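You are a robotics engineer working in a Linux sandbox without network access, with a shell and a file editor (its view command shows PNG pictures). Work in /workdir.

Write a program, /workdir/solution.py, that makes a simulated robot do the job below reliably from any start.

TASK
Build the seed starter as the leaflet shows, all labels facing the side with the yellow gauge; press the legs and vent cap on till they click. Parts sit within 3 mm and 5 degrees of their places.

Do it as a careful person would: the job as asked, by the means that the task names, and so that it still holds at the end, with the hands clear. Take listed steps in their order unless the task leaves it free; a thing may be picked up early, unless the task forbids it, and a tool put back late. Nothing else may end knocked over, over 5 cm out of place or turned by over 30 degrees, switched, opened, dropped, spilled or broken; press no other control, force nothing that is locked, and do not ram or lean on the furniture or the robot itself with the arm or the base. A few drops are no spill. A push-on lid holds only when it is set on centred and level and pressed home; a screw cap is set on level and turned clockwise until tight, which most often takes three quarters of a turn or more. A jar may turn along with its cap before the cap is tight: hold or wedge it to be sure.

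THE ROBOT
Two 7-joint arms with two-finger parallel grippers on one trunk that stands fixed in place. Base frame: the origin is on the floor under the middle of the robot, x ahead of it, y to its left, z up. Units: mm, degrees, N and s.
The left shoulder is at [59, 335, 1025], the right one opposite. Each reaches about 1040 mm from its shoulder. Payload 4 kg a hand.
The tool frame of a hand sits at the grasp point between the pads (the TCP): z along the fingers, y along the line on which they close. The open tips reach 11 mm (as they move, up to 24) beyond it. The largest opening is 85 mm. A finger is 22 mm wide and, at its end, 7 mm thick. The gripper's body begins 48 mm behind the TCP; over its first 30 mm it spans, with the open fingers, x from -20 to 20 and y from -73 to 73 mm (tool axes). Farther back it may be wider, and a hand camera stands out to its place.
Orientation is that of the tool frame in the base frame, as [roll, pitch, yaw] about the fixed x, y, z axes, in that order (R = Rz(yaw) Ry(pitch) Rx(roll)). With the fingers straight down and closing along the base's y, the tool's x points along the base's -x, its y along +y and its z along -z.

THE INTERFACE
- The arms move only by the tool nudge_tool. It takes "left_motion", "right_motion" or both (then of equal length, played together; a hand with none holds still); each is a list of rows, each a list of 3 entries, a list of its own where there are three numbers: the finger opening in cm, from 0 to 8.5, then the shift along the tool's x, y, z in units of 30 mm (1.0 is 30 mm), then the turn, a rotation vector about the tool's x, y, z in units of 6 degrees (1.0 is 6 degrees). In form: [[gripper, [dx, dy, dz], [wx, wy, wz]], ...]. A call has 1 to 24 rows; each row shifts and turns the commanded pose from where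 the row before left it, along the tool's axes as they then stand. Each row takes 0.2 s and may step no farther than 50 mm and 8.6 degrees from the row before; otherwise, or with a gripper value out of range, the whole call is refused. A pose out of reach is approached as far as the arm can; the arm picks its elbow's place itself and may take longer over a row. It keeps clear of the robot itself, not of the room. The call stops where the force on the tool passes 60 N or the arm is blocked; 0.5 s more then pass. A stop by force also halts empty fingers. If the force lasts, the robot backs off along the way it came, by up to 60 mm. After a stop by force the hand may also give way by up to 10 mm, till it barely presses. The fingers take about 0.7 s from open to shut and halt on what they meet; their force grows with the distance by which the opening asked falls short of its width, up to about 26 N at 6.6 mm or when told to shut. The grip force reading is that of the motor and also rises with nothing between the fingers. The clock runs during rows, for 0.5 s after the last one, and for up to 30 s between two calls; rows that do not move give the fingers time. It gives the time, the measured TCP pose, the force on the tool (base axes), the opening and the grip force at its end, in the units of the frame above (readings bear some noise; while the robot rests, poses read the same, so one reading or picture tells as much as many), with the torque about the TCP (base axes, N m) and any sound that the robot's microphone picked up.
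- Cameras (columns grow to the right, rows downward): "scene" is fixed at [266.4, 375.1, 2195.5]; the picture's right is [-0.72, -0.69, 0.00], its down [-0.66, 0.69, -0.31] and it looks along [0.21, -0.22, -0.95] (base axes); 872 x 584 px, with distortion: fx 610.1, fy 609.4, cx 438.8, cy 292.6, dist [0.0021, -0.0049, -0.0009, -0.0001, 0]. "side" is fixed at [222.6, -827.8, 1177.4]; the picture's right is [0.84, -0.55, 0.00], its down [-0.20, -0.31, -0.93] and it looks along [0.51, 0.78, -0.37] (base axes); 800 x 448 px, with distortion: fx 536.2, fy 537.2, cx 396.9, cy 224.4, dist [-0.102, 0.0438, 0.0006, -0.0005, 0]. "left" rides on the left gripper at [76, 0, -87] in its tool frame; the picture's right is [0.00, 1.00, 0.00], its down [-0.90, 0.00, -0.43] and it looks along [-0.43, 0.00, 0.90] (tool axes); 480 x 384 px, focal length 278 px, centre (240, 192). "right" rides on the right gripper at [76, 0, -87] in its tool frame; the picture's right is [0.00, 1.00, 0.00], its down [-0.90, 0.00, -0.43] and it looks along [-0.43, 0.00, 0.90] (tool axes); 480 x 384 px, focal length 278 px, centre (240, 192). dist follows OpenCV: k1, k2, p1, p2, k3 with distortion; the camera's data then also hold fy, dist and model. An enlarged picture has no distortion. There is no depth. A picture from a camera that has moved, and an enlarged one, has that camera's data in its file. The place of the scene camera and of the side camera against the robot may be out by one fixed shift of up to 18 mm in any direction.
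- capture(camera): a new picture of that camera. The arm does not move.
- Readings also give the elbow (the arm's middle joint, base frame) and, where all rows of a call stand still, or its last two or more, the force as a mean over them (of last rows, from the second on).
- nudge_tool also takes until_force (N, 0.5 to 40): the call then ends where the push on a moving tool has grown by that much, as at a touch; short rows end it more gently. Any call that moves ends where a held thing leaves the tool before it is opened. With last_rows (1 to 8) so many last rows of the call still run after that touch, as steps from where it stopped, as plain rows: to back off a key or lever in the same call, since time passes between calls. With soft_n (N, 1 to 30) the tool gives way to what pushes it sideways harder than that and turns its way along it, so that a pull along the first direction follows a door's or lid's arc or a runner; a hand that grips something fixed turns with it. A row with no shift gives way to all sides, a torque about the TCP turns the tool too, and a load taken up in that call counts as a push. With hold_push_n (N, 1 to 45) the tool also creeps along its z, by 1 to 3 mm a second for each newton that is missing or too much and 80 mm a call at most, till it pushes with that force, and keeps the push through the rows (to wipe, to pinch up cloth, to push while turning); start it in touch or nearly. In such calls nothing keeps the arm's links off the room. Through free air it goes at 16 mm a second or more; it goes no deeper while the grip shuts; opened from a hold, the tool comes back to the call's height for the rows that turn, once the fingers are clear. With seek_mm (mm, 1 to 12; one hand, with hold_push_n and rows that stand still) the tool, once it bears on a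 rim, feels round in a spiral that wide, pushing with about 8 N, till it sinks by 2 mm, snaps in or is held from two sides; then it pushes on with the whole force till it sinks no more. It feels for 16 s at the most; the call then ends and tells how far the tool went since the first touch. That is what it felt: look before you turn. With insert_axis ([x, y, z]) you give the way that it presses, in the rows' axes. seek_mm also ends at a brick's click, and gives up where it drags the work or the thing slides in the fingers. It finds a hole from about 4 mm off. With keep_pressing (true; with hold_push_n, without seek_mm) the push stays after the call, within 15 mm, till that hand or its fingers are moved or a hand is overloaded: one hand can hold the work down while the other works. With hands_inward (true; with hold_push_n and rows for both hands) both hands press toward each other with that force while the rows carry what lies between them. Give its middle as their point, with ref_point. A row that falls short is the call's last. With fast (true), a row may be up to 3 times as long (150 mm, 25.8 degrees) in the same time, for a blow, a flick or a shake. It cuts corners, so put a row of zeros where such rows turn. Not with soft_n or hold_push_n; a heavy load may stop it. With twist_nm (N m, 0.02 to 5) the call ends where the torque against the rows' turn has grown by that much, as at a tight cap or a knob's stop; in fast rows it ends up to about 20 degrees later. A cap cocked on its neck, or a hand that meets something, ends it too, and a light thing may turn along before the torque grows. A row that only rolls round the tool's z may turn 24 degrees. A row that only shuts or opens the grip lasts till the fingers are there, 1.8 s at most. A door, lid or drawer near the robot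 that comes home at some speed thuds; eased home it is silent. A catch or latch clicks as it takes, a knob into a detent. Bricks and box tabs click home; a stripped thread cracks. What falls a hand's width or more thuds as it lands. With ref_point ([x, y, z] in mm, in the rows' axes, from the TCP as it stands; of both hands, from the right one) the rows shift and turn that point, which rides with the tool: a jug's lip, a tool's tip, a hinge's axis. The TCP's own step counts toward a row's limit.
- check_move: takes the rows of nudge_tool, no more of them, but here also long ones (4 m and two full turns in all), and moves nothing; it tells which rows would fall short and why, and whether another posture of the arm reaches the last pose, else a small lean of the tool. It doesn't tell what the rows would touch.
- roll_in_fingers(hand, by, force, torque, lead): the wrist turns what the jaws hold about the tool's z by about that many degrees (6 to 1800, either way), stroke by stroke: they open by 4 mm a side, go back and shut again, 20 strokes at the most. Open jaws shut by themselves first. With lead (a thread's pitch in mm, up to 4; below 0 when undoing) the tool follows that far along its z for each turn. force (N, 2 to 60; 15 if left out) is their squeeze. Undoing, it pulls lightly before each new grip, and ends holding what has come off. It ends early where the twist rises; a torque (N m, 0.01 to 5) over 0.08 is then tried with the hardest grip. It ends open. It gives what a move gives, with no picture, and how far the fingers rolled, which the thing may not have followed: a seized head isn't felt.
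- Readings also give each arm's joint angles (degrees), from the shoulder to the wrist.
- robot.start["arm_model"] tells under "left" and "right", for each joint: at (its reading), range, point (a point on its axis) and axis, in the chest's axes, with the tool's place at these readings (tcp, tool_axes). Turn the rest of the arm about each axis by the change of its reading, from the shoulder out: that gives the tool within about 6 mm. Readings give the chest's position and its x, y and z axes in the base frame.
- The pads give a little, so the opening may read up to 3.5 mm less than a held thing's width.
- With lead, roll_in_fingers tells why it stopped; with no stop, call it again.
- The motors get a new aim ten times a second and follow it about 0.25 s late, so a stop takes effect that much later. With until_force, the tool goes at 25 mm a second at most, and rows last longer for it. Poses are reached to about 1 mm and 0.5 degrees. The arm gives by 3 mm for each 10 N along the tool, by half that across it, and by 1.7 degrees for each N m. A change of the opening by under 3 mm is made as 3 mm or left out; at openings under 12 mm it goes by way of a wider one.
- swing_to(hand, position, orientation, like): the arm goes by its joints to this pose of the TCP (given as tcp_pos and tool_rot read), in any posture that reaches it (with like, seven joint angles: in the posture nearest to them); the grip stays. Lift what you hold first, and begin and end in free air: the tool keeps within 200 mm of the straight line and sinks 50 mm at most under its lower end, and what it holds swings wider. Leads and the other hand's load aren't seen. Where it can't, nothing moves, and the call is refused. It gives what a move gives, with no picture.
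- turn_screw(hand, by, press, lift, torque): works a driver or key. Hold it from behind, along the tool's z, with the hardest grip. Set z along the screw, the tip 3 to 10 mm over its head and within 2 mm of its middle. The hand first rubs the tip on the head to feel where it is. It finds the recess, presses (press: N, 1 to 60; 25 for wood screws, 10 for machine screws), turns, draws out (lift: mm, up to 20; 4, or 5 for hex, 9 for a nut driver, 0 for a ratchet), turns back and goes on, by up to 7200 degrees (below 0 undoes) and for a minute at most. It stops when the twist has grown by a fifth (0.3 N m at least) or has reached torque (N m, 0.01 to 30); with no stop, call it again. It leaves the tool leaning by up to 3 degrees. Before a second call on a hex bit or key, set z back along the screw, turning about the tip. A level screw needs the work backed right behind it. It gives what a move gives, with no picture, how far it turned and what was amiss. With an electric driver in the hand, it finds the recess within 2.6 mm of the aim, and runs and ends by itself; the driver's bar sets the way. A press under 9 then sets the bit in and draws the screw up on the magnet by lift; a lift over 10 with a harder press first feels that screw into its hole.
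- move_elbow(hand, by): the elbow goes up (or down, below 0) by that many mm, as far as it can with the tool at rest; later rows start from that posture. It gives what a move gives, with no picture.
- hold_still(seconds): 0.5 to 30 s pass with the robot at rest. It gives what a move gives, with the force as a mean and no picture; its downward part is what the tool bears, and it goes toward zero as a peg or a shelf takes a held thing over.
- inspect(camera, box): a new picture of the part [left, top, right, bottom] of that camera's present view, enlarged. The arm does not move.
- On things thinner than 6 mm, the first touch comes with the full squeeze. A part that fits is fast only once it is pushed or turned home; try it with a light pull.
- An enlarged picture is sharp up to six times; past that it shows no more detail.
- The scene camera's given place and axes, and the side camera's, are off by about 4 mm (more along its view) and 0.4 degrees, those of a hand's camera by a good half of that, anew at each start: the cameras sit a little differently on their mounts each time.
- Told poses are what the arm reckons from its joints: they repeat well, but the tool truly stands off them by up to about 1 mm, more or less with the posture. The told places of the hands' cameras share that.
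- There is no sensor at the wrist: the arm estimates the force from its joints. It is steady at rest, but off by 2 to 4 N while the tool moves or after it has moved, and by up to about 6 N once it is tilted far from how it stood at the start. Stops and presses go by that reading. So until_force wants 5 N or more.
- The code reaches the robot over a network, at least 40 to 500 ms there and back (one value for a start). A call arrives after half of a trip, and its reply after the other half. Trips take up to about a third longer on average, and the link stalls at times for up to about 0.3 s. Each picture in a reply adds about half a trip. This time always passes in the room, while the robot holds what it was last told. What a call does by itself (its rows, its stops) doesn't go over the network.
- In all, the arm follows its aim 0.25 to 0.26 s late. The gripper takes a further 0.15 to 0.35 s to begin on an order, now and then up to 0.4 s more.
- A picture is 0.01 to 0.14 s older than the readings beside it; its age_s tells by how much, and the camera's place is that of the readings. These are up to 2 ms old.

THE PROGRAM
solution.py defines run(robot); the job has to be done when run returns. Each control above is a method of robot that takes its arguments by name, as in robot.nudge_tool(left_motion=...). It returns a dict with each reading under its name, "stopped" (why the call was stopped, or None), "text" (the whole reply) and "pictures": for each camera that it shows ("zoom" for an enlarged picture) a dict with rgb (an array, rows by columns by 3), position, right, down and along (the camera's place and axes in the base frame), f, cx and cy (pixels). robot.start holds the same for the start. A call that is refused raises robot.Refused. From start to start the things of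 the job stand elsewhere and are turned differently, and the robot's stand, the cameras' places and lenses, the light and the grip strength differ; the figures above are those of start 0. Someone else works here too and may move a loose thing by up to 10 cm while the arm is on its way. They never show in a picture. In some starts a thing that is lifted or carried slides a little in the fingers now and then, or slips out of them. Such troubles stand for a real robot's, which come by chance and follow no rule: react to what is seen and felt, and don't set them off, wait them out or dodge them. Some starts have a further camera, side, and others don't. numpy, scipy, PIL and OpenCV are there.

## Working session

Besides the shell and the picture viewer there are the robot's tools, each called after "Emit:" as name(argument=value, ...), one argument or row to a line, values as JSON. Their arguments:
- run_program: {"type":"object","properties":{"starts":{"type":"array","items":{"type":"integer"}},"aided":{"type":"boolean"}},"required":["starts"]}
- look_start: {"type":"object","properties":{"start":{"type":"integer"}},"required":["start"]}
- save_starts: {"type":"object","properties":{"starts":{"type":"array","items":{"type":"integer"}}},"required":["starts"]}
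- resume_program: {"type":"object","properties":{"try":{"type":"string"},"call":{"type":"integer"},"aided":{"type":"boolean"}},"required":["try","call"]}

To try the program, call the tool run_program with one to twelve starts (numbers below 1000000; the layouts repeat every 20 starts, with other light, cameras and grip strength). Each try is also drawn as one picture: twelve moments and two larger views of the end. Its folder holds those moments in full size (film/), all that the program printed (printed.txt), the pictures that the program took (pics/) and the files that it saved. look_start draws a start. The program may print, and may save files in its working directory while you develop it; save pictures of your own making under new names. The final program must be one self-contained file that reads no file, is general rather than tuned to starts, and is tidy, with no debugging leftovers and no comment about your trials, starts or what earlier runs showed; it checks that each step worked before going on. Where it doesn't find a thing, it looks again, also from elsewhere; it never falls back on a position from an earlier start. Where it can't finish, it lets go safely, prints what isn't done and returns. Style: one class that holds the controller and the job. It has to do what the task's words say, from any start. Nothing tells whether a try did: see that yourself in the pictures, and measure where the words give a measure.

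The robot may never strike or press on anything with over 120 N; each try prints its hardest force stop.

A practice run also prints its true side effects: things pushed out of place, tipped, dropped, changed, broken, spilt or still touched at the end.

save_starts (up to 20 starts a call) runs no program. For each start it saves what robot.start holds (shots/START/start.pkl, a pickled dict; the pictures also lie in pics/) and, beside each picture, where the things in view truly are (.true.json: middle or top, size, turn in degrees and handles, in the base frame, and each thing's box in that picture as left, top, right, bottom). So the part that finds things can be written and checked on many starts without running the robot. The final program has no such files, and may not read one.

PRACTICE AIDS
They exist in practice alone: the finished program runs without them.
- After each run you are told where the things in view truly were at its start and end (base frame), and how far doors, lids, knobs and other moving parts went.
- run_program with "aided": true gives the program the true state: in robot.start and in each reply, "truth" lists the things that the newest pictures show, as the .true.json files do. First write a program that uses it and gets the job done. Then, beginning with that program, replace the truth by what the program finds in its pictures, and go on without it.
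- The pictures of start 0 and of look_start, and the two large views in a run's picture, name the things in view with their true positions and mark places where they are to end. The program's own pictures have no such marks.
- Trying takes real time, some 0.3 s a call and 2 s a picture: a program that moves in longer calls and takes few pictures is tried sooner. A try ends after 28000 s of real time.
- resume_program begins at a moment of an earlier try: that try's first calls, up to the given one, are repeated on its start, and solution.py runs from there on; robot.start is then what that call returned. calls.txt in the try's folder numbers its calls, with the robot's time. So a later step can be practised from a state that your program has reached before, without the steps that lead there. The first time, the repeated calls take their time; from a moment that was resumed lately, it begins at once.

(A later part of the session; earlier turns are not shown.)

```bash
cd /workdir && ls && wc -l src/*.py && cat src/10_head.py src/20_parts.py src/30_class.py
```

```text
data
dev
pics
runs
shots
solution.py
src
start0
   135 src/10_head.py
   292 src/20_parts.py
   247 src/30_class.py
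   269 src/40_vision.py
   282 src/45_survey.py
   254 src/47_strays.py
   295 src/50_plan.py
   466 src/60_skills.py
  2240 total
"""Builds the seed starter of the leaflet: legs, deck, pots, labels, dome and vent cap.

Lengths are in mm and angles in degrees.  A pose is a 4 x 4 matrix in the robot's base frame.
Every part has its origin in the middle of its foot, z up and its long side along y, so that all
seats share the orientation of the tray, whose gauge lies towards -x.
"""
from functools import lru_cache
from itertools import product
from types import SimpleNamespace as Record

import cv2
import numpy as np
from scipy.optimize import least_squares
from scipy.spatial import ConvexHull
from scipy.spatial.transform import Rotation

# ---------------------------------------------------------------------------------- geometry


def pose_at(position=(0, 0, 0), turn=(0, 0, 0)):
    """Pose from a position and a rotation vector."""
    pose = np.eye(4)
    pose[:3, :3] = Rotation.from_rotvec(np.asarray(turn, float), degrees=True).as_matrix()
    pose[:3, 3] = position
    return pose


def upright(position, yaw=0.0):
    return pose_at(position, (0, 0, yaw))


def side_frame(height, side):
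    """At a height on a part's axis, with x along that axis and z towards one of its sides."""
    return upright((0, 0, height), side + 180) @ pose_at(turn=(0, -90, 0))


def lying(middle, yaw, length, side=180):
    """Pose of a part that lies with its z axis along `yaw` and one of its sides up."""
    return upright(middle, yaw) @ inverse(side_frame(length / 2, side))


def overturned(pose, height):
    """A part's pose with foot and top changed over."""
    return pose @ pose_at((0, 0, height), (180, 0, 0))


def tool_pose(position, heading, lean=0.0):
    """Fingers down with the camera towards `heading`; the tips swing that way by `lean`."""
    return upright(position, heading) @ pose_at(turn=(0, -lean, 0)) @ pose_at(turn=(180, 0, 0))


def shifted(pose, shift):
    moved = pose.copy()
    moved[:3, 3] += shift
    return moved


def raised(pose, height):
    return shifted(pose, (0, 0, height))


def inverse(pose):
    return np.linalg.inv(pose)


def carried(pose, points):
    return np.asarray(points, float) @ pose[:3, :3].T + pose[:3, 3]


def turn_of(pose):
    return Rotation.from_matrix(pose[:3, :3]).as_rotvec(degrees=True)


def azimuth(vector):
    return np.degrees(np.arctan2(vector[..., 1], vector[..., 0]))


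def tilt_of(pose):
    return np.degrees(np.arccos(np.clip(pose[2, 2], -1, 1)))


def wrapped(angle):
    return (angle + 180) % 360 - 180


def unit(vectors):
    return vectors / (np.linalg.norm(vectors, axis=-1, keepdims=True) + 1e-9)


def angle_between(first, second):
    return np.degrees(np.arccos(np.clip((first * second).sum(-1), -1, 1)))


def crossing(boxes, eye, rays):
    """How far along each ray it first enters one of the boxes; infinite if it misses them."""
    rays = rays[..., None, :] + 1e-9
    ends = [(boxes[:, :3] - eye) / rays, (boxes[:, 3:] - eye) / rays]
    enter, leave = np.minimum(*ends).max(-1), np.maximum(*ends).min(-1)
    return np.where((enter < leave) & (leave > 0), enter, np.inf).min(-1)


def ring(radius, z, centre=(0, 0)):
    angle = np.linspace(0, 2 * np.pi, 36, endpoint=False)
    return np.c_[centre[0] + radius * np.cos(angle), centre[1] + radius * np.sin(angle),
                 np.full(36, float(z))]


def oblong(half_x, half_y, z, corner=0.1, centre=(0, 0)):
    angle = np.radians(np.add.outer([0, 90, 180, 270], [0, 30, 60, 90]))
    x = np.c_[[1, -1, -1, 1]] * (half_x - corner) + corner * np.cos(angle)
    y = np.c_[[1, 1, -1, -1]] * (half_y - corner) + corner * np.sin(angle)
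    return np.c_[centre[0] + x.ravel(), centre[1] + y.ravel(), np.full(16, float(z))]


def box(half_x, half_y, bottom, top, centre=(0, 0)):
    return [centre[0] - half_x, centre[1] - half_y, bottom,
            centre[0] + half_x, centre[1] + half_y, top]


def walls(half_x, half_y, thickness, bottom, top):
    half = thickness / 2
    return ([box(half, half_y, bottom, top, (side * (half_x - half), 0)) for side in (-1, 1)]
            + [box(half_x, half, bottom, top, (0, side * (half_y - half))) for side in (-1, 1)])


def skin(boxes, spacing):
    """Points on the faces of boxes."""
    points = []
    for low, high in np.reshape(boxes, (-1, 2, 3)):
        counts = np.ceil((high - low) / spacing).astype(int) + 1
        grid = np.stack(np.meshgrid(*map(np.linspace, low, high, counts)), -1).reshape(-1, 3)
        points.append(grid[((grid == low) | (grid == high)).any(1)])
    return np.vstack(points)


# ----------------------------------------------------------------------------------- the kit

# Weights on the logarithms of red, green and blue that rise by 1 or more on entering a thing.
BLUISH = (-5, -5, 10)
WHITISH = (-3.5, -3.5, 10)
GREENISH = (-5, 5, 0)
REDDISH = (5, -5, 0)
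YELLOWISH = (0, 5, -5)
WOODEN = (4, 0, -4)
GLASSY = (-20, 0, 20)
SLATY = (0, -7, 7)
LIGHT = (1.5, 1.5, 1.5)
DARK = (-1.5, -1.5, -1.5)

PEG_PLACES = list(product((50, -50), (-102, 102)))
POT_PLACES = list(product((36, -36), (60, 0, -60)))     # the back row, then the front row
LABEL_ORDER = ("red label", "yellow label", "blue label")
RACK_PLACES = (-95, -57, -19, 19, 57, 95)
TRAY_FLOOR, DECK_LEVEL, DECK_PLATE, RACK_FLOOR = 4.0, 44.0, 6.5, 6.0
SLOT_FLOOR, CHIMNEY_TOP, LEG_HOLD, LABEL_HOLD = 28.0, 109.0, 24.0, 56.0
# How far above its seat a part may first touch what takes it.
ENTRY = {"leg": 9, "deck": 10, "pot": 46, "dome": 62, "cap": 11, **dict.fromkeys(LABEL_ORDER, 33)}
# How far short of its seat a part may come to rest and still be in.
SLACK = {"leg": 4.5, "deck": 4, "pot": 8, "dome": 1.5, "cap": 4.5,
         **dict.fromkeys(LABEL_ORDER, 16)}
CAP_LEVEL = 98.0
# How far a thing may seem to reach into what it lies on.
SINKAGE = 4.0
SLENDER = ("leg", *LABEL_ORDER)
# Parts that click, with the height at which finger tips can bear on them and the opening for it.
CLICKING = {"leg": (40, 10), "cap": (16, 0)}
CONVINCING = {"dome": 0.3, "rack": 0.4, "pot": 0.45}


def spread_of(kind):
    """How far a first sighting may be out, in three shifts and three turns."""
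    if kind in LABEL_ORDER:
        return 2, 2, 0.5, 1.5, 2, 2
    return {"deck": (5, 5, 2, 4, 4, 3), "dome": (10, 10, 0.7, 0.2, 0.2, 4),
            "pot": (5, 5, 0.7, 0.3, 0.3, 8),
            "leg": (4, 4, 0.5, 0.5, 0.5, 8)}.get(kind, (5, 5, 0.7, 0.3, 0.3, 3))


def edge(rings, tints, within=(), beyond=(), facing=0):
    """A convex piece whose outline shows, inside and outside those of its sister pieces."""
    return Record(points=np.vstack(rings), tints=np.array(tints, np.float32).T,
                  within=within, beyond=beyond, facing=facing)


def shape(edges, boxes, turns=2):
    """`turns` is the order of the symmetry about z, 0 for a round part."""
    boxes = np.array(boxes, float)
    return Record(edges=edges, boxes=boxes, turns=turns,
                  points=np.vstack([piece.points for piece in edges]),
                  corners=np.array([skin([each], 500) for each in boxes]), skin=skin(boxes, 14),
                  height=boxes[:, 5].max())


def deck_edges():
    edges = [edge([oblong(79.7, 120.6, 0), oblong(79.7, 120.6, 13)], [BLUISH, SLATY])]
    through = -np.array([BLUISH, SLATY])
    for place in POT_PLACES:
        first = len(edges)
        edges += [edge([oblong(24.3, 24.3, 3, centre=place)], through, within=[first + 1]),
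                  edge([oblong(24.3, 24.3, 6.6, centre=place)], through, within=[first])]
    return edges


def peg_edge(place):
    return edge([ring(4, 4.5, place), ring(4, 11.6, place), ring(2.85, 13.6, place)], [REDDISH])


def label_shape(tints):
    plate = [oblong(1.1, half, z) for half, z in ((2.5, 0), (9, 10), (9, 77), (6, 80))]
    return shape([edge(plate, tints)], [box(1.1, 9, 0, 80)])


SHAPES = {
    "tray": shape(
        [edge([oblong(97.2, 137.2, 30, 8), oblong(90, 130, 1, 8)], [GREENISH])]
        + [peg_edge(place) for place in PEG_PLACES],
        walls(97.2, 137.2, 4, 0, 30) + [box(93, 133, 0, 3), box(5, 22, 0, 30, (-100, 0))]
        + [box(halves[0], halves[1], 0, 12, (x * centre[0], y * centre[1]))
           for x, y in product((-1, 1), repeat=2)
           for halves, centre in (((8, 26), (102, 124)), ((26, 8), (84, 142)))]),
    "peg": shape([peg_edge((0, 0))], [box(4, 4, 0, 13)], 0),
    "leg": shape(
        [edge([ring(8, 0), ring(8, 40)], [WHITISH, REDDISH], beyond=[1]),
         edge([ring(4, 40), ring(4, 46.8), ring(2.25, 50)], [WHITISH, REDDISH], beyond=[0]),
         edge([ring(2.25, 50)], 2 * np.array([LIGHT, DARK]), within=[0], facing=1),
         edge([ring(4, 40), ring(4, 46.8)], 2 * np.array([LIGHT, DARK]), within=[0], facing=1)],
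        [box(8, 8, 0, 40), box(4, 4, 40, 50)], 0),
    "deck": shape(
        deck_edges(),
        walls(79.5, 120.5, 2.5, 0, 13) + [box(12, 120, 0, DECK_PLATE)]
        + [box(9, 120, 0, DECK_PLATE, (x, 0)) for x in (-69, 69)]
        + [box(79, half, 0, DECK_PLATE, (0, side * y))
           for side in (-1, 1) for half, y in ((6, 30), (18, 102))]),
    "pins": shape([edge([ring(2.4, 10, place)], 2 * np.array([LIGHT])) for place in PEG_PLACES],
                  [box(54, 106, 0, 10)]),
    "pot": shape(
        [edge([oblong(19.2, 19.2, 0, 3.5), oblong(25, 25, 61, 3.5)], [REDDISH]),
         edge([oblong(23.7, 23.7, 61, 2.3)], [(-3, 0, 0)], facing=1),
         edge([oblong(1.6, 9.5, 56)], [DARK], facing=1)],
        [box(22, 22, 0, 30), box(25, 25, 30, 61)]),
    "red label": label_shape([REDDISH]),
    "yellow label": label_shape([YELLOWISH]),
    "blue label": label_shape([BLUISH]),
    "dome": shape(
        [edge([oblong(75, 116, 0, 4), oblong(60.3, 102, 82.5, 5.4)], [GLASSY], beyond=[1]),
         edge([ring(15, 84), ring(15, 107.5), ring(13.6, 108.7)], [(20, -20, 0), LIGHT]),
         edge([ring(10.9, 108.7)], [DARK], facing=1),
         edge([oblong(60.3, 102, 82.5, 5.4)], [GLASSY], beyond=[1], facing=1)],
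        [box(75, 116, 0, 30), box(70, 111, 30, 60), box(64, 106, 60, 85),
         box(15, 15, 85, CHIMNEY_TOP)]),
    "cap": shape(
        [edge([ring(19, 0), ring(19, 14), ring(17, 16)], [GREENISH])], [box(19, 19, 0, 16)], 0),
    "rack": shape(
        [edge([oblong(19.8, 114, 0), oblong(19.8, 114, 26)], [WOODEN])]
        + [edge([oblong(3.5, 11.8, 26, centre=(0, y))], [DARK], facing=1) for y in RACK_PLACES],
        [box(20, 114, 0, 26)]),
    "block": shape(
        [edge([oblong(18, 80, 0), oblong(18, 80, 14.5)], [WOODEN])]
        + [edge([ring(8.5, 14.5, (0, y))], [DARK], facing=1) for y in (-60, -20, 20, 60)],
        [box(18, 80, 0, 14.5)]),
    # The wide open pads in the tool's frame; the boxes are the fingers behind them.
    "pads": shape(
        [edge([oblong(half, 3.2, z, centre=(0, y))
               for half, z in ((8.3, 10.9), (11.2, 6.9), (11.2, -26))], [DARK, REDDISH, BLUISH])
         for y in (-46, 46)], [box(12, 4, -40, -1, (0, y)) for y in (-51, 51)]),
}


def part(kind, pose, loose=True, exact=False, slot=None, stray=False, score=1.0):
    """A known thing; `slot` is its place in the rack and a `stray` was found out of its order."""
    return Record(kind=kind, pose=pose, loose=loose, exact=exact, slot=slot, stray=stray,
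                  score=score)


def middle_of(thing):
    return carried(thing.pose, (0, 0, SHAPES[thing.kind].height / 2))


def on_edge(thing):
    return thing.kind in LABEL_ORDER and abs(thing.pose[2, 1]) > 0.5


# Red against green, blue against both, and lightness, all relative to the table; with spreads.
MATERIALS = {
    "table": ((0.02, -0.03, -0.15), (0.06, 0.07, 0.45)),
    "wood": ((0.19, -0.29, -0.35), (0.06, 0.08, 0.35)),
    "clay": ((0.44, -0.35, -0.7), (0.08, 0.08, 0.4)),
    "soil": ((0.22, -0.15, -0.95), (0.05, 0.05, 0.3)),
    "green": ((-0.41, 0.11, -0.75), (0.1, 0.06, 0.4)),
    "slate": ((-0.08, 0.25, -0.85), (0.05, 0.06, 0.25)),
    "white": ((-0.05, 0.15, 0.1), (0.04, 0.045, 0.35)),
    "red": ((0.72, -0.48, -0.73), (0.12, 0.08, 0.35)),
    "yellow": ((0.15, -1.0, -0.48), (0.08, 0.2, 0.35)),
    "blue": ((-0.3, 0.57, -0.39), (0.1, 0.1, 0.35)),
}
MADE_OF = {"tray": "green", "cap": "green", "deck": "slate", "pot": "clay", "rack": "wood",
           "block": "wood", "leg": "white", "peg": "white", "dome": "white",
           **{kind: kind.split()[0] for kind in LABEL_ORDER}}
COUNTS = {"tray": 1, "deck": 1, "dome": 1, "block": 1, "rack": 1, "pot": 6, "cap": 1, "leg": 4,
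          **dict.fromkeys(LABEL_ORDER, 2)}


@lru_cache(maxsize=None)
def patches(kind):
    """Equal patches on a part's hull: places about its middle, normals and materials."""
    model, chance = SHAPES[kind], np.random.default_rng(0)
    hull = ConvexHull(model.points)
    corners = model.points[hull.simplices]
    areas = np.linalg.norm(np.cross(*np.moveaxis(corners[:, 1:] - corners[:, :1], 1, 0)), axis=1)
    faces = chance.choice(len(areas), 4000, p=areas / areas.sum())
    points = (corners[faces] * chance.dirichlet((1, 1, 1), 4000)[..., None]).sum(1)
    solid = ((points[:, None, :2] > model.boxes[:, :2] - 1)
             & (points[:, None, :2] < model.boxes[:, 3:5] + 1)).all(-1).any(1)
    chosen, apart = [], np.where(solid, np.inf, 0)
    for _ in range(160):
        chosen.append(apart.argmax())
        spot = np.c_[points, 4 * hull.equations[faces, :3]]
        apart = np.minimum(apart, np.linalg.norm(spot - spot[chosen[-1]], axis=1))
    normals = hull.equations[faces[chosen], :3]
    return Record(points=points[chosen] - (0, 0, model.height / 2), normals=normals,
                  soil=((kind == "pot") & (normals[:, 2] > 0.9)).astype(int))


def sight(colour, heights, plan, holes=(), period=180, least=0.55, sure=0.5):
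    """How a loose thing shows from above: `colour` tests tints relative to the table's."""
    return Record(colour=colour, heights=heights, plan=plan, holes=holes,
                  period=period, least=least, sure=sure)


def is_green(red, blue, light):
    return red < -0.25


def is_wood(red, blue, light):
    return (blue < -0.15) & (red > 0.07) & (light > -0.85)


def is_glassy(red, blue, light):
    return (blue - red > 0.06) & (red < -0.015) & (red > -0.2) & (light > -0.5)


SIGHTS = {
    "tray": sight(is_green, (0, 28), [oblong(93, 133, 0)]),
    "deck": sight(lambda red, blue, light: (blue > 0.1) & (light < -0.6) & (red > -0.25),
                  (16,), [oblong(79, 120, 0)], [oblong(23, 23, 0, centre=at) for at in POT_PLACES]),
    "dome": sight(is_glassy, (15, 85), [oblong(62, 103, 0)], least=0.35, sure=0.2),
    "block": sight(is_wood, (0, 14), [oblong(18, 80, 0)], least=0.4, sure=0.55),
    "rack": sight(is_wood, (0, 26), [oblong(18, 111, 0)], least=0.4, sure=0.3),
    "pot": sight(lambda red, blue, light: (red > 0.12) & (light < -0.55),
                 (0, 30, 61), [oblong(21, 21, 0)], period=90, sure=0.35),
< truncated 57 characters >=1, sure=0.6),
    "leg": sight(lambda red, blue, light: (blue > 0.05) & (abs(red) < 0.15) & (light > -0.6),
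                 (8,), [oblong(8, 20, 0, centre=(0, -5)), oblong(4, 5, 0, centre=(0, 20))],
                 period=360, least=0.4, sure=0.66),
}

# --------------------------------------------------------------------------------- the robot

HANDS = {"left": 1, "right": -1}
UPPER_ARM, FOREARM, HAND_LENGTH = 420.8, 314.4, 309.6
CAMERA_MOUNT = pose_at((75.85, 0, -87.2), (0, -25.47, 0)) @ pose_at(turn=(0, 0, 90))
LONGEST_SPAN = 728.0
TABLE_GUESS = 740.0
CELL, GRID = 5.0, 360
UP = np.array([0, 0, 1.0])
LEANS = (-45, -30, -15, 0, 10, 20, 30, 38, 45)


def cells(points):
    """Columns and rows of points in a plan of the table."""
    return np.clip(points[:, :2] / CELL + (0, GRID / 2), 0, GRID - 1).round().astype(np.int32)


def other_hand(hand):
    return "left" if hand == "right" else "right"


def tip_reach(opening):
    """How far the finger tips stand out past the tool point."""
    return np.sqrt(57.15 ** 2 - (opening / 2 - 4.9) ** 2) - 32.3


def finger_boxes(opening):
    gap, tip = opening / 2, tip_reach(opening)
    return np.array([box(half_x, wide / 2, tip - back, tip - front, (0, side * (gap + wide / 2)))
                     for side in (-1, 1)
                     for half_x, wide, front, back in ((11, 7, 0, 7), (11, 13, 7, 37),
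                                                       (18, 21, 35, 50), (18, 37, 41, 58))])


def body_boxes(opening):
    tip = tip_reach(opening)
    return np.array([box(20, 56 + opening / 4, tip - 72, tip - 56),
                     box(20, 64 + opening / 7, -102, tip - 72), box(40, 40, -230, -85),
                     box(10, 18, -130, -78, (-48, 0)), box(31, 16, -130, -80, (69, 0)),
                     box(22, 46, -175, -125, (60, 0))])


def hand_screens(tool, opening):
    """The parts of a hand that show in its own camera."""
    palm = body_boxes(opening)[:2]
    palm[0, 5] = -48
    return [(tool, finger_boxes(opening)), (tool, palm)]


@lru_cache(maxsize=None)
def hand_points(opening):
    """Points on the fingers and on the rest of the hand."""
    fingers = finger_boxes(opening)
    slim = fingers[:, 3] < 15
    return skin(fingers[slim], 3.5), skin(np.vstack([fingers[~slim], body_boxes(opening)]), 12)


def grasp(point, heading, lean, width, cost=0.0, frame=np.eye(4), flat=False):
    """Pads whose lowest corners are level with a point and that cover the line above it.

    On a `flat` thing they go on down from there till they touch what it lies on.
    """
    side = np.sign(lean) or 1
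    back = side * 11 * max(1 - abs(lean) / 45, 0)
    corner = carried(upright(point, heading), (-back, 0, 0))
    tool = tool_pose(corner, heading, lean) @ pose_at((side * 11, 0, -tip_reach(width)))
    return Record(tool=frame @ tool, width=width, lean=lean, flat=flat,
                  pivot=frame @ upright(np.add(point, (0, 0, 0 if flat else 8)), heading),
                  cost=cost + (lean / (40 if lean > 0 else 20)) ** 2)


class SeedStarterBuilder:
    """The controller of both arms and the job that they do."""

    def __init__(self, robot):
        self.robot = robot
        self.readings = robot.start
        self.clicked = False
        self.table = TABLE_GUESS
        self.camera_error = {camera: np.eye(4) for camera in ("scene", *HANDS)}
        self.shoulder = {hand: np.add(robot.start["chest position"],
                                      robot.start["arm_model"][hand]["point"][0]) * (1, 1, 0)
                         + (0, 0, robot.start["chest position"][2]) for hand in HANDS}
        self.offset = {}
        self.lens = {hand: self.unpack(robot.start["pictures"][hand], hand) for hand in HANDS}
        self.aim = {hand: self.tool(hand) for hand in HANDS}
        self.grip = dict.fromkeys(HANDS, 85.0)
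        self.load = dict.fromkeys(HANDS)
        self.parked = dict.fromkeys(HANDS, False)
        self.tray = None
        self.things = []
        self.shunned = []
        self.tried = []
        self.trail = {}
        self.white = {}
        self.steps = []
        self.chance = np.random.default_rng(0)

    @staticmethod
    def require(success, what):
        if not success:
            raise RuntimeError(what)

    # ------------------------------------------------------------------------------- the arms

    def command(self, control, **arguments):
        self.readings = getattr(self.robot, control)(**arguments)
        self.clicked |= "snap" in str(self.readings.get("heard"))
        return not self.readings["stopped"]

    def tool(self, hand):
        """The measured pose of a hand."""
        pose = pose_at(self.readings[hand + "_tcp_pos"])
        pose[:3, :3] = Rotation.from_euler("xyz", self.readings[hand + "_tool_rot"],
                                           degrees=True).as_matrix()
        return pose

    def opening(self, hand):
        return float(np.clip(self.readings[hand + "_grip_width"], 0, 85))

    def force(self, hand):
        return np.array(self.readings[hand + "_ft_force"], float)

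    def tangled(self, hand):
        """Whether an arm's wrist has turned over, so that it lacks its usual range."""
        roll, bend = self.readings[hand + "_joint angles"][4:6]
        return abs(roll) > 110 or bend < 0

    def follow(self, hand, poses, **options):
        """Sends a hand through poses, one a row; False if it was stopped."""
        for first in range(0, len(poses), 24):
            rows = []
            for pose in poses[first:first + 24]:
                step = inverse(self.aim[hand]) @ pose
                rows.append([self.grip[hand] / 10, (step[:3, 3] / 30).tolist(),
                             (turn_of(step) / 6).tolist()])
                self.aim[hand] = pose
            self.parked[hand] = False
            if not self.command("nudge_tool", **{hand + "_motion": rows}, **options):
                self.aim[hand] = self.tool(hand)
                return False
        return True

    def set_grip(self, hand, opening):
        self.grip[hand] = min(opening, 85.0)
        self.follow(hand, [self.aim[hand]])

    def open_wide(self, hand):
        if self.opening(hand) < 80:
            self.set_grip(hand, 85)

    def wrist(self, hand, tool):
        """From the shoulder to the wrist."""
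        return tool[..., :3, 3] - HAND_LENGTH * tool[..., :3, 2] - self.shoulder[hand]

    def heading(self, hand, tool):
        """The camera's side, counted on from the arm's own direction as the wrist turns it."""
        arm = azimuth(self.wrist(hand, tool))
        return arm + wrapped(azimuth(tool[..., :3, 1]) + 90 - arm)

    def within_reach(self, hand, tool):
        """The pose, drawn level towards the shoulder as far as the arm needs."""
        wrist = self.wrist(hand, tool)
        level = np.hypot(*wrist[:2])
        most = np.sqrt(max(LONGEST_SPAN ** 2 - wrist[2] ** 2, 1))
        return shifted(tool, np.r_[wrist[:2], 0] * min(most / level - 1, 0))

    def way(self, hand, start, end, pace=42.0):
        """Poses from start to end, easing in and out and turning the way the wrist allows."""
        headings = [self.heading(hand, pose) for pose in (start, end)]
        first, last = (upright((0, 0, 0), -heading) @ pose
                       for heading, pose in zip(headings, (start, end)))
        swing = turn_of(inverse(first) @ last)
        turn = abs(headings[1] - headings[0]) + np.linalg.norm(swing)
        length = np.linalg.norm(end[:3, 3] - start[:3, 3])
        if length < 0.01 and turn < 0.01:
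            return []
        count = int(np.ceil(1.5 * max((length + 1.5 * turn) / pace, turn / 8)))
        poses = []
        for share in np.arange(1, count + 1) / count:
            share = share * share * (3 - 2 * share)
            pose = (upright((0, 0, 0), headings[0] + share * (headings[1] - headings[0]))
                    @ first @ pose_at(turn=share * swing))
            pose[:3, 3] = start[:3, 3] + share * (end[:3, 3] - start[:3, 3])
            poses.append(self.within_reach(hand, pose))
        return poses

    def glide(self, hand, *stations, lead=(), pace=42.0):
        """Moves through free air by straight stretches and makes up for what the arm lags."""
        poses, last = list(lead), [self.aim[hand], *lead][-1]
        for station in stations:
            station = self.within_reach(hand, station)
            poses += self.way(hand, last, station, pace)
            last = station
        if not self.follow(hand, poses):
            return False
        for _ in range(2):
            miss = inverse(self.tool(hand)) @ last
            if np.linalg.norm(miss[:3, 3]) < 1.5 and np.linalg.norm(turn_of(miss)) < 0.8:
                return True
            self.aim[hand] = self.tool(hand)
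            if not self.follow(hand, self.way(hand, self.aim[hand], last, pace)):
                return False
        return np.linalg.norm(self.tool(hand)[:3, 3] - last[:3, 3]) < 4

    def bulk(self, hand):
        """Points on a hand and its load, in the tool's frame."""
        load = self.load[hand]
        if not load:
            return np.vstack(hand_points(round(self.grip[hand])))
        return np.vstack([*hand_points(round(load.width)),
                          carried(load.hold, SHAPES[load.thing.kind].skin)])

    def lowest(self, hand, tool):
        return carried(tool, self.bulk(hand))[:, 2].min()

    def relief(self):
        """Heights over the bench in cells, with the leaflet and all things somewhat widened."""
        heights = np.full((GRID, GRID), self.table + 12, np.float32)
        boxes = [corners for thing in self.standing()
                 for corners in carried(thing.pose, SHAPES[thing.kind].corners)]
        for corners in sorted(boxes, key=lambda corners: corners[:, 2].max()):
            cv2.fillConvexPoly(heights, cv2.convexHull(cells(corners)),
                               max(float(corners[:, 2].max()), self.table + 12))
        (left, near), (_, far) = cells(self.tray.pose[:3, 3] + [(150, -240, 0), (0, 240, 0)])
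        slope = self.table + np.minimum(1.2 * CELL * np.arange(GRID - left), 230)
        heights[near:far, left:] = np.maximum(heights[near:far, left:], slope)
        return cv2.dilate(heights, cv2.getStructuringElement(cv2.MORPH_ELLIPSE, (9, 9)))

    def headroom(self, hand, tools):
        """For each pose, the least height of the tool at which hand and load pass over all."""
        relief, bulk = self.relief(), self.bulk(hand)
        points = [carried(tool, bulk) for tool in tools]
        return np.array([tool[2, 3] + 15 + (relief[tuple(cells(each).T[::-1])] - each[:, 2]).max()
                         for tool, each in zip(tools, points)])

    def summit(self):
        """The top of the highest thing on the table, the dome's at the least."""
        return max([self.table + CHIMNEY_TOP] + [
            carried(thing.pose, SHAPES[thing.kind].points)[:, 2].max()
            for thing in self.standing()])

    def above_all(self, hand, tool):
        """The pose, raised till the hand and its load clear the highest thing on the table."""
        return raised(tool, max(self.summit() + 22 - self.lowest(hand, tool), 0))

    def aloft(self, hand, tool):
        """The pose at travelling height; a load goes no higher than it has to."""
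        if not self.load[hand]:
            return self.above_all(hand, tool)
        return raised(tool, max(self.headroom(hand, [tool])[0] - tool[2, 3], 0))

    def carry(self, hand, goal):
        """Takes the load to a goal by the lowest of a few bows, away from the table's edge."""
        start = self.aim[hand]
        line = [start] + self.way(hand, start, goal, 30)
        run = (goal - start)[:3, 3] * (1, 1, 0)
        share = np.linspace(0, 1, len(line))
        share = share * share * (3 - 2 * share)
        apart = abs(np.subtract.outer(*[np.arange(len(line))] * 2))
        bows = []
        for bend in (0, -0.5, 0.5, -1, 1):
            poses = [shifted(pose, bend * each * (1 - each) * np.cross(run, (0, 0, 1)))
                     for pose, each in zip(line, share)]
            needs = self.headroom(hand, poses)
            needs[[0, -1]] = np.maximum(needs[[0, -1]], (start[2, 3], goal[2, 3]))
            levels = (needs - 16 * np.maximum(apart - 1, 0)).max(1)
            poses = [self.within_reach(hand, raised(pose, level - pose[2, 3]))
                     for pose, level in zip(poses, levels)]
            brink = np.maximum(self.tray.pose[0, 3] - 110 - np.array(poses)[:, 0, 3], 0)
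            strain = np.minimum(self.strain(hand, np.array(poses)), 30)
            bows.append((np.mean(levels + brink / 2 + strain) + 4 * abs(bend), len(bows), poses))
        poses = min(bows)[2]
        return self.glide(hand, goal, lead=self.way(hand, start, poses[0], 30) + poses[1:], pace=30)

    def travel(self, hand, goal):
        """Goes up, over and down, passing in front of the leaflet behind the tray."""
        if self.tangled(hand):
            self.park(hand)
        ends = [self.above_all(hand, self.aim[hand]), self.above_all(hand, goal)]
        level = max(ends[0][2, 3], ends[1][2, 3])
        detour = []
        if self.tray and abs(ends[0][1, 3] - ends[1][1, 3]) > 120:
            back = self.tray.pose[0, 3] + 80
            detour = [shifted(end, (back - end[0, 3], 0, 0)) for end in ends if end[0, 3] > back]
        if np.linalg.norm(turn_of(inverse(ends[0]) @ ends[1])) > 20 and not self.parked[hand]:
            ends, detour = ([raised(each, level - each[2, 3]) for each in poses]
                            for poses in (ends, detour))
        return self.glide(hand, ends[0], *detour, ends[1], goal)

    def feel_down(self, hand, goal, step=1.5, up=UP):
        """Goes down to a goal in short steps till something is touched; returns the way left."""
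        self.aim[hand] = self.tool(hand)
        height = (self.aim[hand] - goal)[:3, 3] @ up
        heights = np.linspace(height, 0, max(int(np.ceil(height / step)), 1) + 1)
        self.follow(hand, [shifted(goal, each * up) for each in heights[1:]], until_force=6.0)
        return (self.tool(hand) - goal)[:3, 3] @ up

    def park(self, hand):
        """Takes an arm aside, out of the other's way and the scene camera's view."""
        if self.parked[hand]:
            return
        side = HANDS[hand]
        self.glide(hand, raised(self.aloft(hand, self.aim[hand]), 50))
        goal = tool_pose(self.shoulder[hand] + (90, side * 330, 25), side * 60)
        angles = Rotation.from_matrix(goal[:3, :3]).as_euler("xyz", degrees=True)
        try:
            self.command("swing_to", hand=hand, position=goal[:3, 3].tolist(),
                         orientation=angles.tolist(), like=[-75, 10, 0, 100, 0, 70, 0])
            self.aim[hand] = self.tool(hand)
        except self.robot.Refused:
            self.glide(hand, goal)
        self.parked[hand] = True

    def give_way(self, hand):
        """Parks the other arm."""
        self.park(other_hand(hand))
```

```bash
cd /workdir && cat src/50_plan.py
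```

```text
    # ------------------------------------------------------------------------ choosing grasps

    def strain(self, hand, tools):
        """How hard poses are for an arm with its elbow up; infinite where it cannot."""
        wrist = self.wrist(hand, tools)
        span = np.linalg.norm(wrist, axis=-1)
        droop = np.arccos(np.clip((span ** 2 + FOREARM ** 2 - UPPER_ARM ** 2)
                                  / (2 * span * FOREARM), -1, 1))
        pitch = (np.arcsin(wrist[..., 2] / span) - droop)[..., None]
        outward = unit(wrist * (1, 1, 0))
        forearm, across = np.cos(pitch) * outward + np.sin(pitch) * UP, np.cross(UP, outward)
        hinge = unit(np.cross(forearm, tools[..., :3, 2]))
        roll, bend, twist = (angle_between(*pair) for pair in (
            (hinge, across), (forearm, tools[..., :3, 2]), (hinge, -tools[..., :3, 1])))
        excess = [(span - 680) / 30, (380 - span) / 50, (roll - 55) / 15, (bend - 95) / 10,
                  (28 - bend) / 10, (twist - 90) / 40]
        able = ((span < LONGEST_SPAN - 2) & (span > 290) & (roll < 90) & (bend < 112)
                & (twist < 155))
        return np.where(able, (np.maximum(excess, 0) ** 2).sum(0), np.inf)

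    def effort(self, hand, tools, lift):
        """The strain of poses together with that of the way straight up from them."""
        above = tools.copy()
        above[..., 2, 3] += lift
        strain = np.maximum(self.strain(hand, tools), self.strain(hand, above))
        _, slant, rise = np.moveaxis(tools[..., 2, :3], -1, 0)
        return np.where((rise < -0.5) & (abs(slant) < 0.72), strain + (slant / 0.3) ** 2, np.inf)

    @staticmethod
    def gap(points, things):
        """The distance of each point from the nearest of the things."""
        points = np.asarray(points, float)
        nearest = np.full(len(points), np.inf)
        for thing in things:
            local = carried(inverse(thing.pose), points)[:, None]
            boxes = SHAPES[thing.kind].boxes
            outside = np.maximum(np.maximum(boxes[:, :3] - local, local - boxes[:, 3:]), 0)
            nearest = np.minimum(nearest, np.sqrt((outside ** 2).sum(-1).min(-1)))
        return nearest

    def crowding(self, tool, opening, thing):
        """How close the hand comes to all else but a thing; infinite where it would touch."""
        fingers, body = (carried(tool, points) for points in hand_points(round(opening)))
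        near = [other for other in self.standing()
                if other is not getattr(thing, "original", thing)
                and np.linalg.norm(other.pose[:2, 3] - tool[:2, 3]) < 330]
        top = max(carried(other.pose, SHAPES[other.kind].points)[:, 2].max()
                  for other in near + [self.tray]) + 25
        finger_gap = self.gap(fingers[fingers[:, 2] < top], near).min(initial=np.inf)
        body_gap = min(self.gap(body[body[:, 2] < top], near).min(initial=np.inf),
                       body[:, 2].min() - self.table, self.leaflet_gap(tool, body))
        if finger_gap < 0.8 or body_gap < 6 or fingers[:, 2].min() < self.table - 1.5:
            return np.inf
        return (max(5 - finger_gap, 0) / 2) ** 2 + (max(20 - body_gap, 0) / 8) ** 2

    def leaflet_gap(self, tool, points):
        """The leaflet leans back from behind the tray and from behind all that lies there."""
        tray = self.tray.pose[:3, 3]
        foot = max(tray[0] + 135, tool[0, 3] + 45)
        points = points[abs(points[:, 1] - tray[1]) < 260]
        return (0.77 * (foot - points[:, 0]) + 0.64 * (points[:, 2] - self.table)).min(
            initial=np.inf)

    def grasps(self, thing):
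        """Ways to hold a thing as it stands now, as tool poses in its own frame."""
        around = range(0, 360, 15)
        if thing.kind == "leg":
            return [grasp((0, 0, LEG_HOLD), heading, lean, 16) for lean in LEANS
                    for heading in around]
        if thing.kind == "deck":
            depth = np.clip(self.table + 2.5 - thing.pose[2, 3], -7, 0)
            return [grasp((x, 0, depth), heading, lean, width, cost) for lean in LEANS
                    for x, width, cost, headings in ((0, 24, 0, (90, 270)), (29, 72, 1, (0, 180)),
                                                     (-29, 72, 1, (0, 180)))
                    for heading in headings]
        if thing.kind == "pot":
            return [grasp((0, 0, 48), heading, lean, 50) for lean in LEANS
                    for heading in (0, 90, 180, 270)]
        if thing.kind == "dome":
            return [grasp((0, 0, 88), heading, lean, 30) for lean in LEANS for heading in around]
        if thing.kind == "cap":
            return [grasp((0, 0, 2), heading, lean, 38) for lean in LEANS for heading in around]
        return [grasp((0, 0, LABEL_HOLD), heading, lean, width, cost) for lean in LEANS
                for width, cost, headings in ((2.2, 0, (90, 270)), (18, 1.5, (0, 180)))
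                for heading in headings]

    @staticmethod
    def sides(thing):
        """The sides of a thing from which it can be pinched and on which it can lie."""
        top = azimuth(thing.pose[2, :3])
        return {"leg": [top], "cap": top + np.arange(0, 360, 30), "deck": [], "dome": []}.get(
            thing.kind, range(0, 360, 90))

    def pinches(self, thing):
        """Ways to hold a thing that has toppled, as tool poses in its own frame."""
        found = []
        for side in self.sides(thing):
            # Where on the axis, how far past it the tips reach, the width and the cost.
            if thing.kind == "leg":
                holds = [(z, 7, 16, abs(z - 12) / 15) for z in (-2, 3, 7, 20, 33, 42)]
                found += [grasp((0, y, -7), heading + skew, lean, 50,
                                1 + abs(y) / 6 + abs(skew) / 4, side_frame(25, side))
                          for y, skew in product((-6, 0, 6), (-15, -8, 0, 8, 15))
                          if y * skew <= 0 for heading in (90, 270) for lean in LEANS]
            elif thing.kind == "cap":
                holds = [(8, 6, 38, 0), (-2, 14, 38, 0), (18, 14, 38, 0)]
            elif thing.kind == "pot":
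                holds = [(38, 14, 48, 0), (44, 0, 48, 1)]
            elif side % 180:
                holds = [(z, 4, 2.2, 1) for z in (15, 40, 65)]
            else:
                holds = [(z, -1.1, 18, abs(z - 30) / 40) for z in (13, 18, 30, 43, 56, 68, 74)]
                # Where there is no room beside a label, the pads' corners take it by its ends.
                found += [grasp((0, way * y, 1.1), way * 90, lean, 80, 4, side_frame(40, side), True)
                          for way in (-1, 1) for lean, y in ((-8, -9), (8, 9), (15, 7), (25, 5))]
            # Upright fingers ride over the edges of a flat thing, leaning ones catch them.
            found += [grasp((0, 0, -depth), heading, lean, width, cost, side_frame(z, side),
                            depth < 0) for z, depth, width, cost in holds
                      for heading in (0, 180) for lean in (*LEANS, 55) if lean or depth >= 0]
        return found

    def giving_grasps(self, thing):
        """Pinches near the foot of a slender thing, which leave its top to the other hand."""
        found = []
        for each in self.pinches(thing):
            (camera, _, ahead), height = each.tool[2, :3], each.pivot[2, 3]
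            if (0 < height < (10 if thing.kind == "leg" else 35) and 15 < each.width < 20
                    and (-0.05 if camera > 0 else -0.27) < ahead < 0.52):
                each.cost += camera > 0
                found.append(each)
        return found

    def plan(self, thing, grasps, seats, hands=HANDS, fetch=True, dues=0.0):
        """The easiest clear way to take a thing and to set it on one of the seats, or None.

        `dues` are what it will cost to go on from each of the seats.
        """
        options = []
        tools = np.reshape([each.tool for each in grasps], (-1, 4, 4))
        for hand in hands:
            costs = np.array([each.cost for each in grasps])[:, None] + dues
            if fetch:
                costs = costs + self.effort(hand, thing.pose @ tools, 60)[:, None]
            if seats:
                costs = costs + self.effort(hand, np.array(seats)[None] @ tools[:, None],
                                            ENTRY[thing.kind] + 15)
            options += [(costs[index], hand, *index) for index in zip(*np.where(costs < 30))]
        best, least, plays, patience = None, np.inf, {}, 800
        for cost, hand, number, place in sorted(options):
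            if cost >= least or not patience:
                break
            hold = grasps[number]
            if fetch and number not in plays:
                plays[number] = self.best_play(thing, hold)
            crowd, play = plays.get(number, (0, 16))
            cost, drop = cost + crowd, 0.0
            if seats and cost < least:
                crowd, drop = min(
                    (self.crowding(raised(seats[place] @ hold.tool, drop), hold.width + 5, thing)
                     + drop / 5, drop) for drop in ((0, 10) if thing.kind == "pot" else (0,)))
                cost, patience = cost + crowd, patience - 1
            if cost < least:
                least = cost
                best = Record(cost=cost, hand=hand, grasp=hold, play=play, drop=drop,
                              seat=seats[place] if seats else None, taker=None, move="seat")
        return best

    def best_play(self, thing, hold):
        """The crowding of a grasp with the widest opening that suits the place.

        Grasps like those that have just failed count as more crowded.
        """
        tool = thing.pose @ hold.tool
        failures = sum(np.linalg.norm((tool - tried)[:3, 3]) < 15
                       and abs(tool[:3, 1] @ tried[:3, 1]) > 0.9 for tried in self.tried)
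        best = (np.inf, 0)
        for play in (16, 10, 5) if self.crowding(tool, hold.width, thing) < np.inf else ():
            opening = np.clip(hold.width + play, 12, 85) if hold.width else 0
            best = min(best, (self.crowding(tool, opening, thing) + (16 - play) / 8, play))
            if best[0] < 0.7:
                break
        return best[0] + 8 * failures, best[1]

    @staticmethod
    def like_seats(thing, seat):
        """All poses that are as good as a seat; a label that stands keeps its front."""
        count = SHAPES[thing.kind].turns or 24
        seats = [seat @ upright((0, 0, 0), 360 * k / count) for k in range(count)]
        alike = [each for each in seats if thing.kind in LABEL_ORDER
                 and np.linalg.norm(turn_of(inverse(each) @ thing.pose)) < 45]
        return alike or seats

    def plan_hand_over(self, thing, seats):
        """One hand lifts a lying thing, the other takes it over upright and seats it."""
        height, width = (LEG_HOLD, 16) if thing.kind == "leg" else (LABEL_HOLD, 18)
        taking = [grasp((0, 0, height), 0, lean, width) for lean in (0, 10, 20, 30, 38)]
        giving, plans = self.giving_grasps(thing), []
        for giver in HANDS:
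            plan = self.plan(thing, giving, None, [giver])
            taker = plan and self.plan(thing, taking, seats, [other_hand(giver)], fetch=False)
            if taker:
                plan.taker, plan.cost = taker, plan.cost + 2 * taker.cost
                plans.append(plan)
        return min(plans, key=lambda plan: plan.cost, default=None)

    def rests(self, thing):
        """Poses in which a thing can be left where there is room; legs stay inside the tray."""
        model = SHAPES[thing.kind]
        others = [other for other in self.standing() if other is not thing] + self.shunned
        spots = [carried(self.tray.pose, (-15, y, TRAY_FLOOR)) for y in (0, -50, 50)]
        if thing.kind != "leg":
            spots = []
            for side in (-1, 1):
                grid = carried(self.tray.pose, [(x, side * y, 0) for x in range(-120, 90, 20)
                                                for y in range(200, 410, 20)])
                room = np.minimum.reduce([self.gap(grid + 8 * UP, others),
                                          grid[:, 0] - self.tray.pose[0, 3] + 230])
                room = np.minimum(room, np.ptp(model.points) / 2 + 70)
                spots.append(grid[np.argmax(room - abs(grid[:, 0] - 540) / 8 - np.linalg.norm(
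                    grid - thing.pose[:3, 3], axis=1) / 25)])
        attitudes = [] if thing.kind in LABEL_ORDER else [np.eye(4)]
        if thing.kind in SLENDER or tilt_of(thing.pose) > 45:
            # A label cannot be laid flat from a grip on its faces, but falls if it is left tipped.
            sides = (0, 75, 105, 180, 255, 285) if thing.kind in LABEL_ORDER else self.sides(thing)
            attitudes += [lying((0, 0, 0), 0, model.height, side) for side in sides]
        places = []
        for spot, attitude, yaw in product(spots, attitudes, range(0, 360, 30)):
            place = upright(spot - UP * carried(attitude, model.points)[:, 2].min(), yaw) @ attitude
            outline = carried(place, model.skin)
            outline = outline[outline[:, 2] > spot[2] + 12 * (thing.kind == "leg") - 1]
            if (outline[:, 0].min() > self.tray.pose[0, 3] - 195
                    and self.gap(outline, others).min() > 10):
                places.append(place)
        for rack, slot in product(self.loose("rack") * (thing.kind in LABEL_ORDER), RACK_PLACES):
            place = rack.pose @ pose_at((0, slot, RACK_FLOOR))
            if self.gap(carried(place, [(0, 0, 45), (0, 0, 75)]), others).min() > 18:
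                places += self.like_seats(thing, place)
        return places

    def plan_aside(self, thing, seats):
        """A way to move a thing to a clear place from where it can be taken better."""
        places, dues = self.rests(thing), []
        for place in places:
            ghost = Record(kind=thing.kind, pose=place, original=thing)
            if on_edge(ghost) or (tilt_of(place) > 45 and thing.kind not in SLENDER):
                # It is still to be raised or to fall flat, best with its top towards the robot.
                dues.append(12 + 2 * place[0, 2])
            else:
                onward = self.plan_direct(ghost, seats)
                dues.append(2 + onward.cost if onward else np.inf)
        grasps = self.pinches(thing) if tilt_of(thing.pose) > 35 else []
        grasps += self.grasps(thing) if tilt_of(thing.pose) < 55 else []
        plan = self.plan(thing, grasps, places, dues=np.array(dues)) if places else None
        if plan:
            plan.move = "aside"
        return plan

    def plan_drag(self, thing, _):
        """A way to draw a flat label under the finger tips to where it can be pinched."""
        if thing.kind not in LABEL_ORDER or abs(thing.pose[2, 0]) < 0.9:
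            return None
        others = [other for other in self.standing() if other is not thing]
        points = carried(raised(thing.pose, 4), SHAPES[thing.kind].skin)
        places, dues = [], []
        for shift in np.vstack([ring(radius, 0)[::3] for radius in (12, 25, 40)]):
            ghost = Record(kind=thing.kind, pose=shifted(thing.pose, shift), original=thing)
            if self.gap(np.vstack([points + shift, points + shift / 2]), others).min() > 0:
                onward = self.plan(ghost, self.pinches(ghost), None)
                if onward:
                    places.append(ghost.pose)
                    dues.append(onward.cost + np.linalg.norm(shift) / 60)
        face = 0 if thing.pose[2, 0] > 0 else 180
        touches = [grasp((0, y, 1.1), heading, lean, 0, abs(y) / 4 + abs(z - 40) / 30,
                         side_frame(z, face)) for z, y, heading, lean
                   in product((20, 40, 62), (0, -6, 6, -12, 12), (0, 180), LEANS)]
        plan = self.plan(thing, touches, places, dues=np.array(dues)) if places else None
        if plan:
            plan.move = "drag"
        return plan

    def plan_direct(self, thing, seats):
        if tilt_of(thing.pose) < 45:
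            return self.plan(thing, self.grasps(thing), seats)
        return self.plan_hand_over(thing, seats) if thing.kind in SLENDER else None

    def route(self, things, seat):
        """The best first move to bring one of the things to a seat, with that thing."""
        plans = []
        for planner, fair in ((self.plan_direct, 6), (self.plan_aside, np.inf), (self.plan_drag, 0)):
            plans += [(plan, thing) for thing in things
                      for plan in [planner(thing, self.like_seats(thing, seat))] if plan]
            if any(plan.cost < fair for plan, _ in plans):
                break
        return min(plans, default=(None, None), key=lambda each: each[0].cost
                   + np.linalg.norm((each[1].pose - seat)[:2, 3]) / 60)
```

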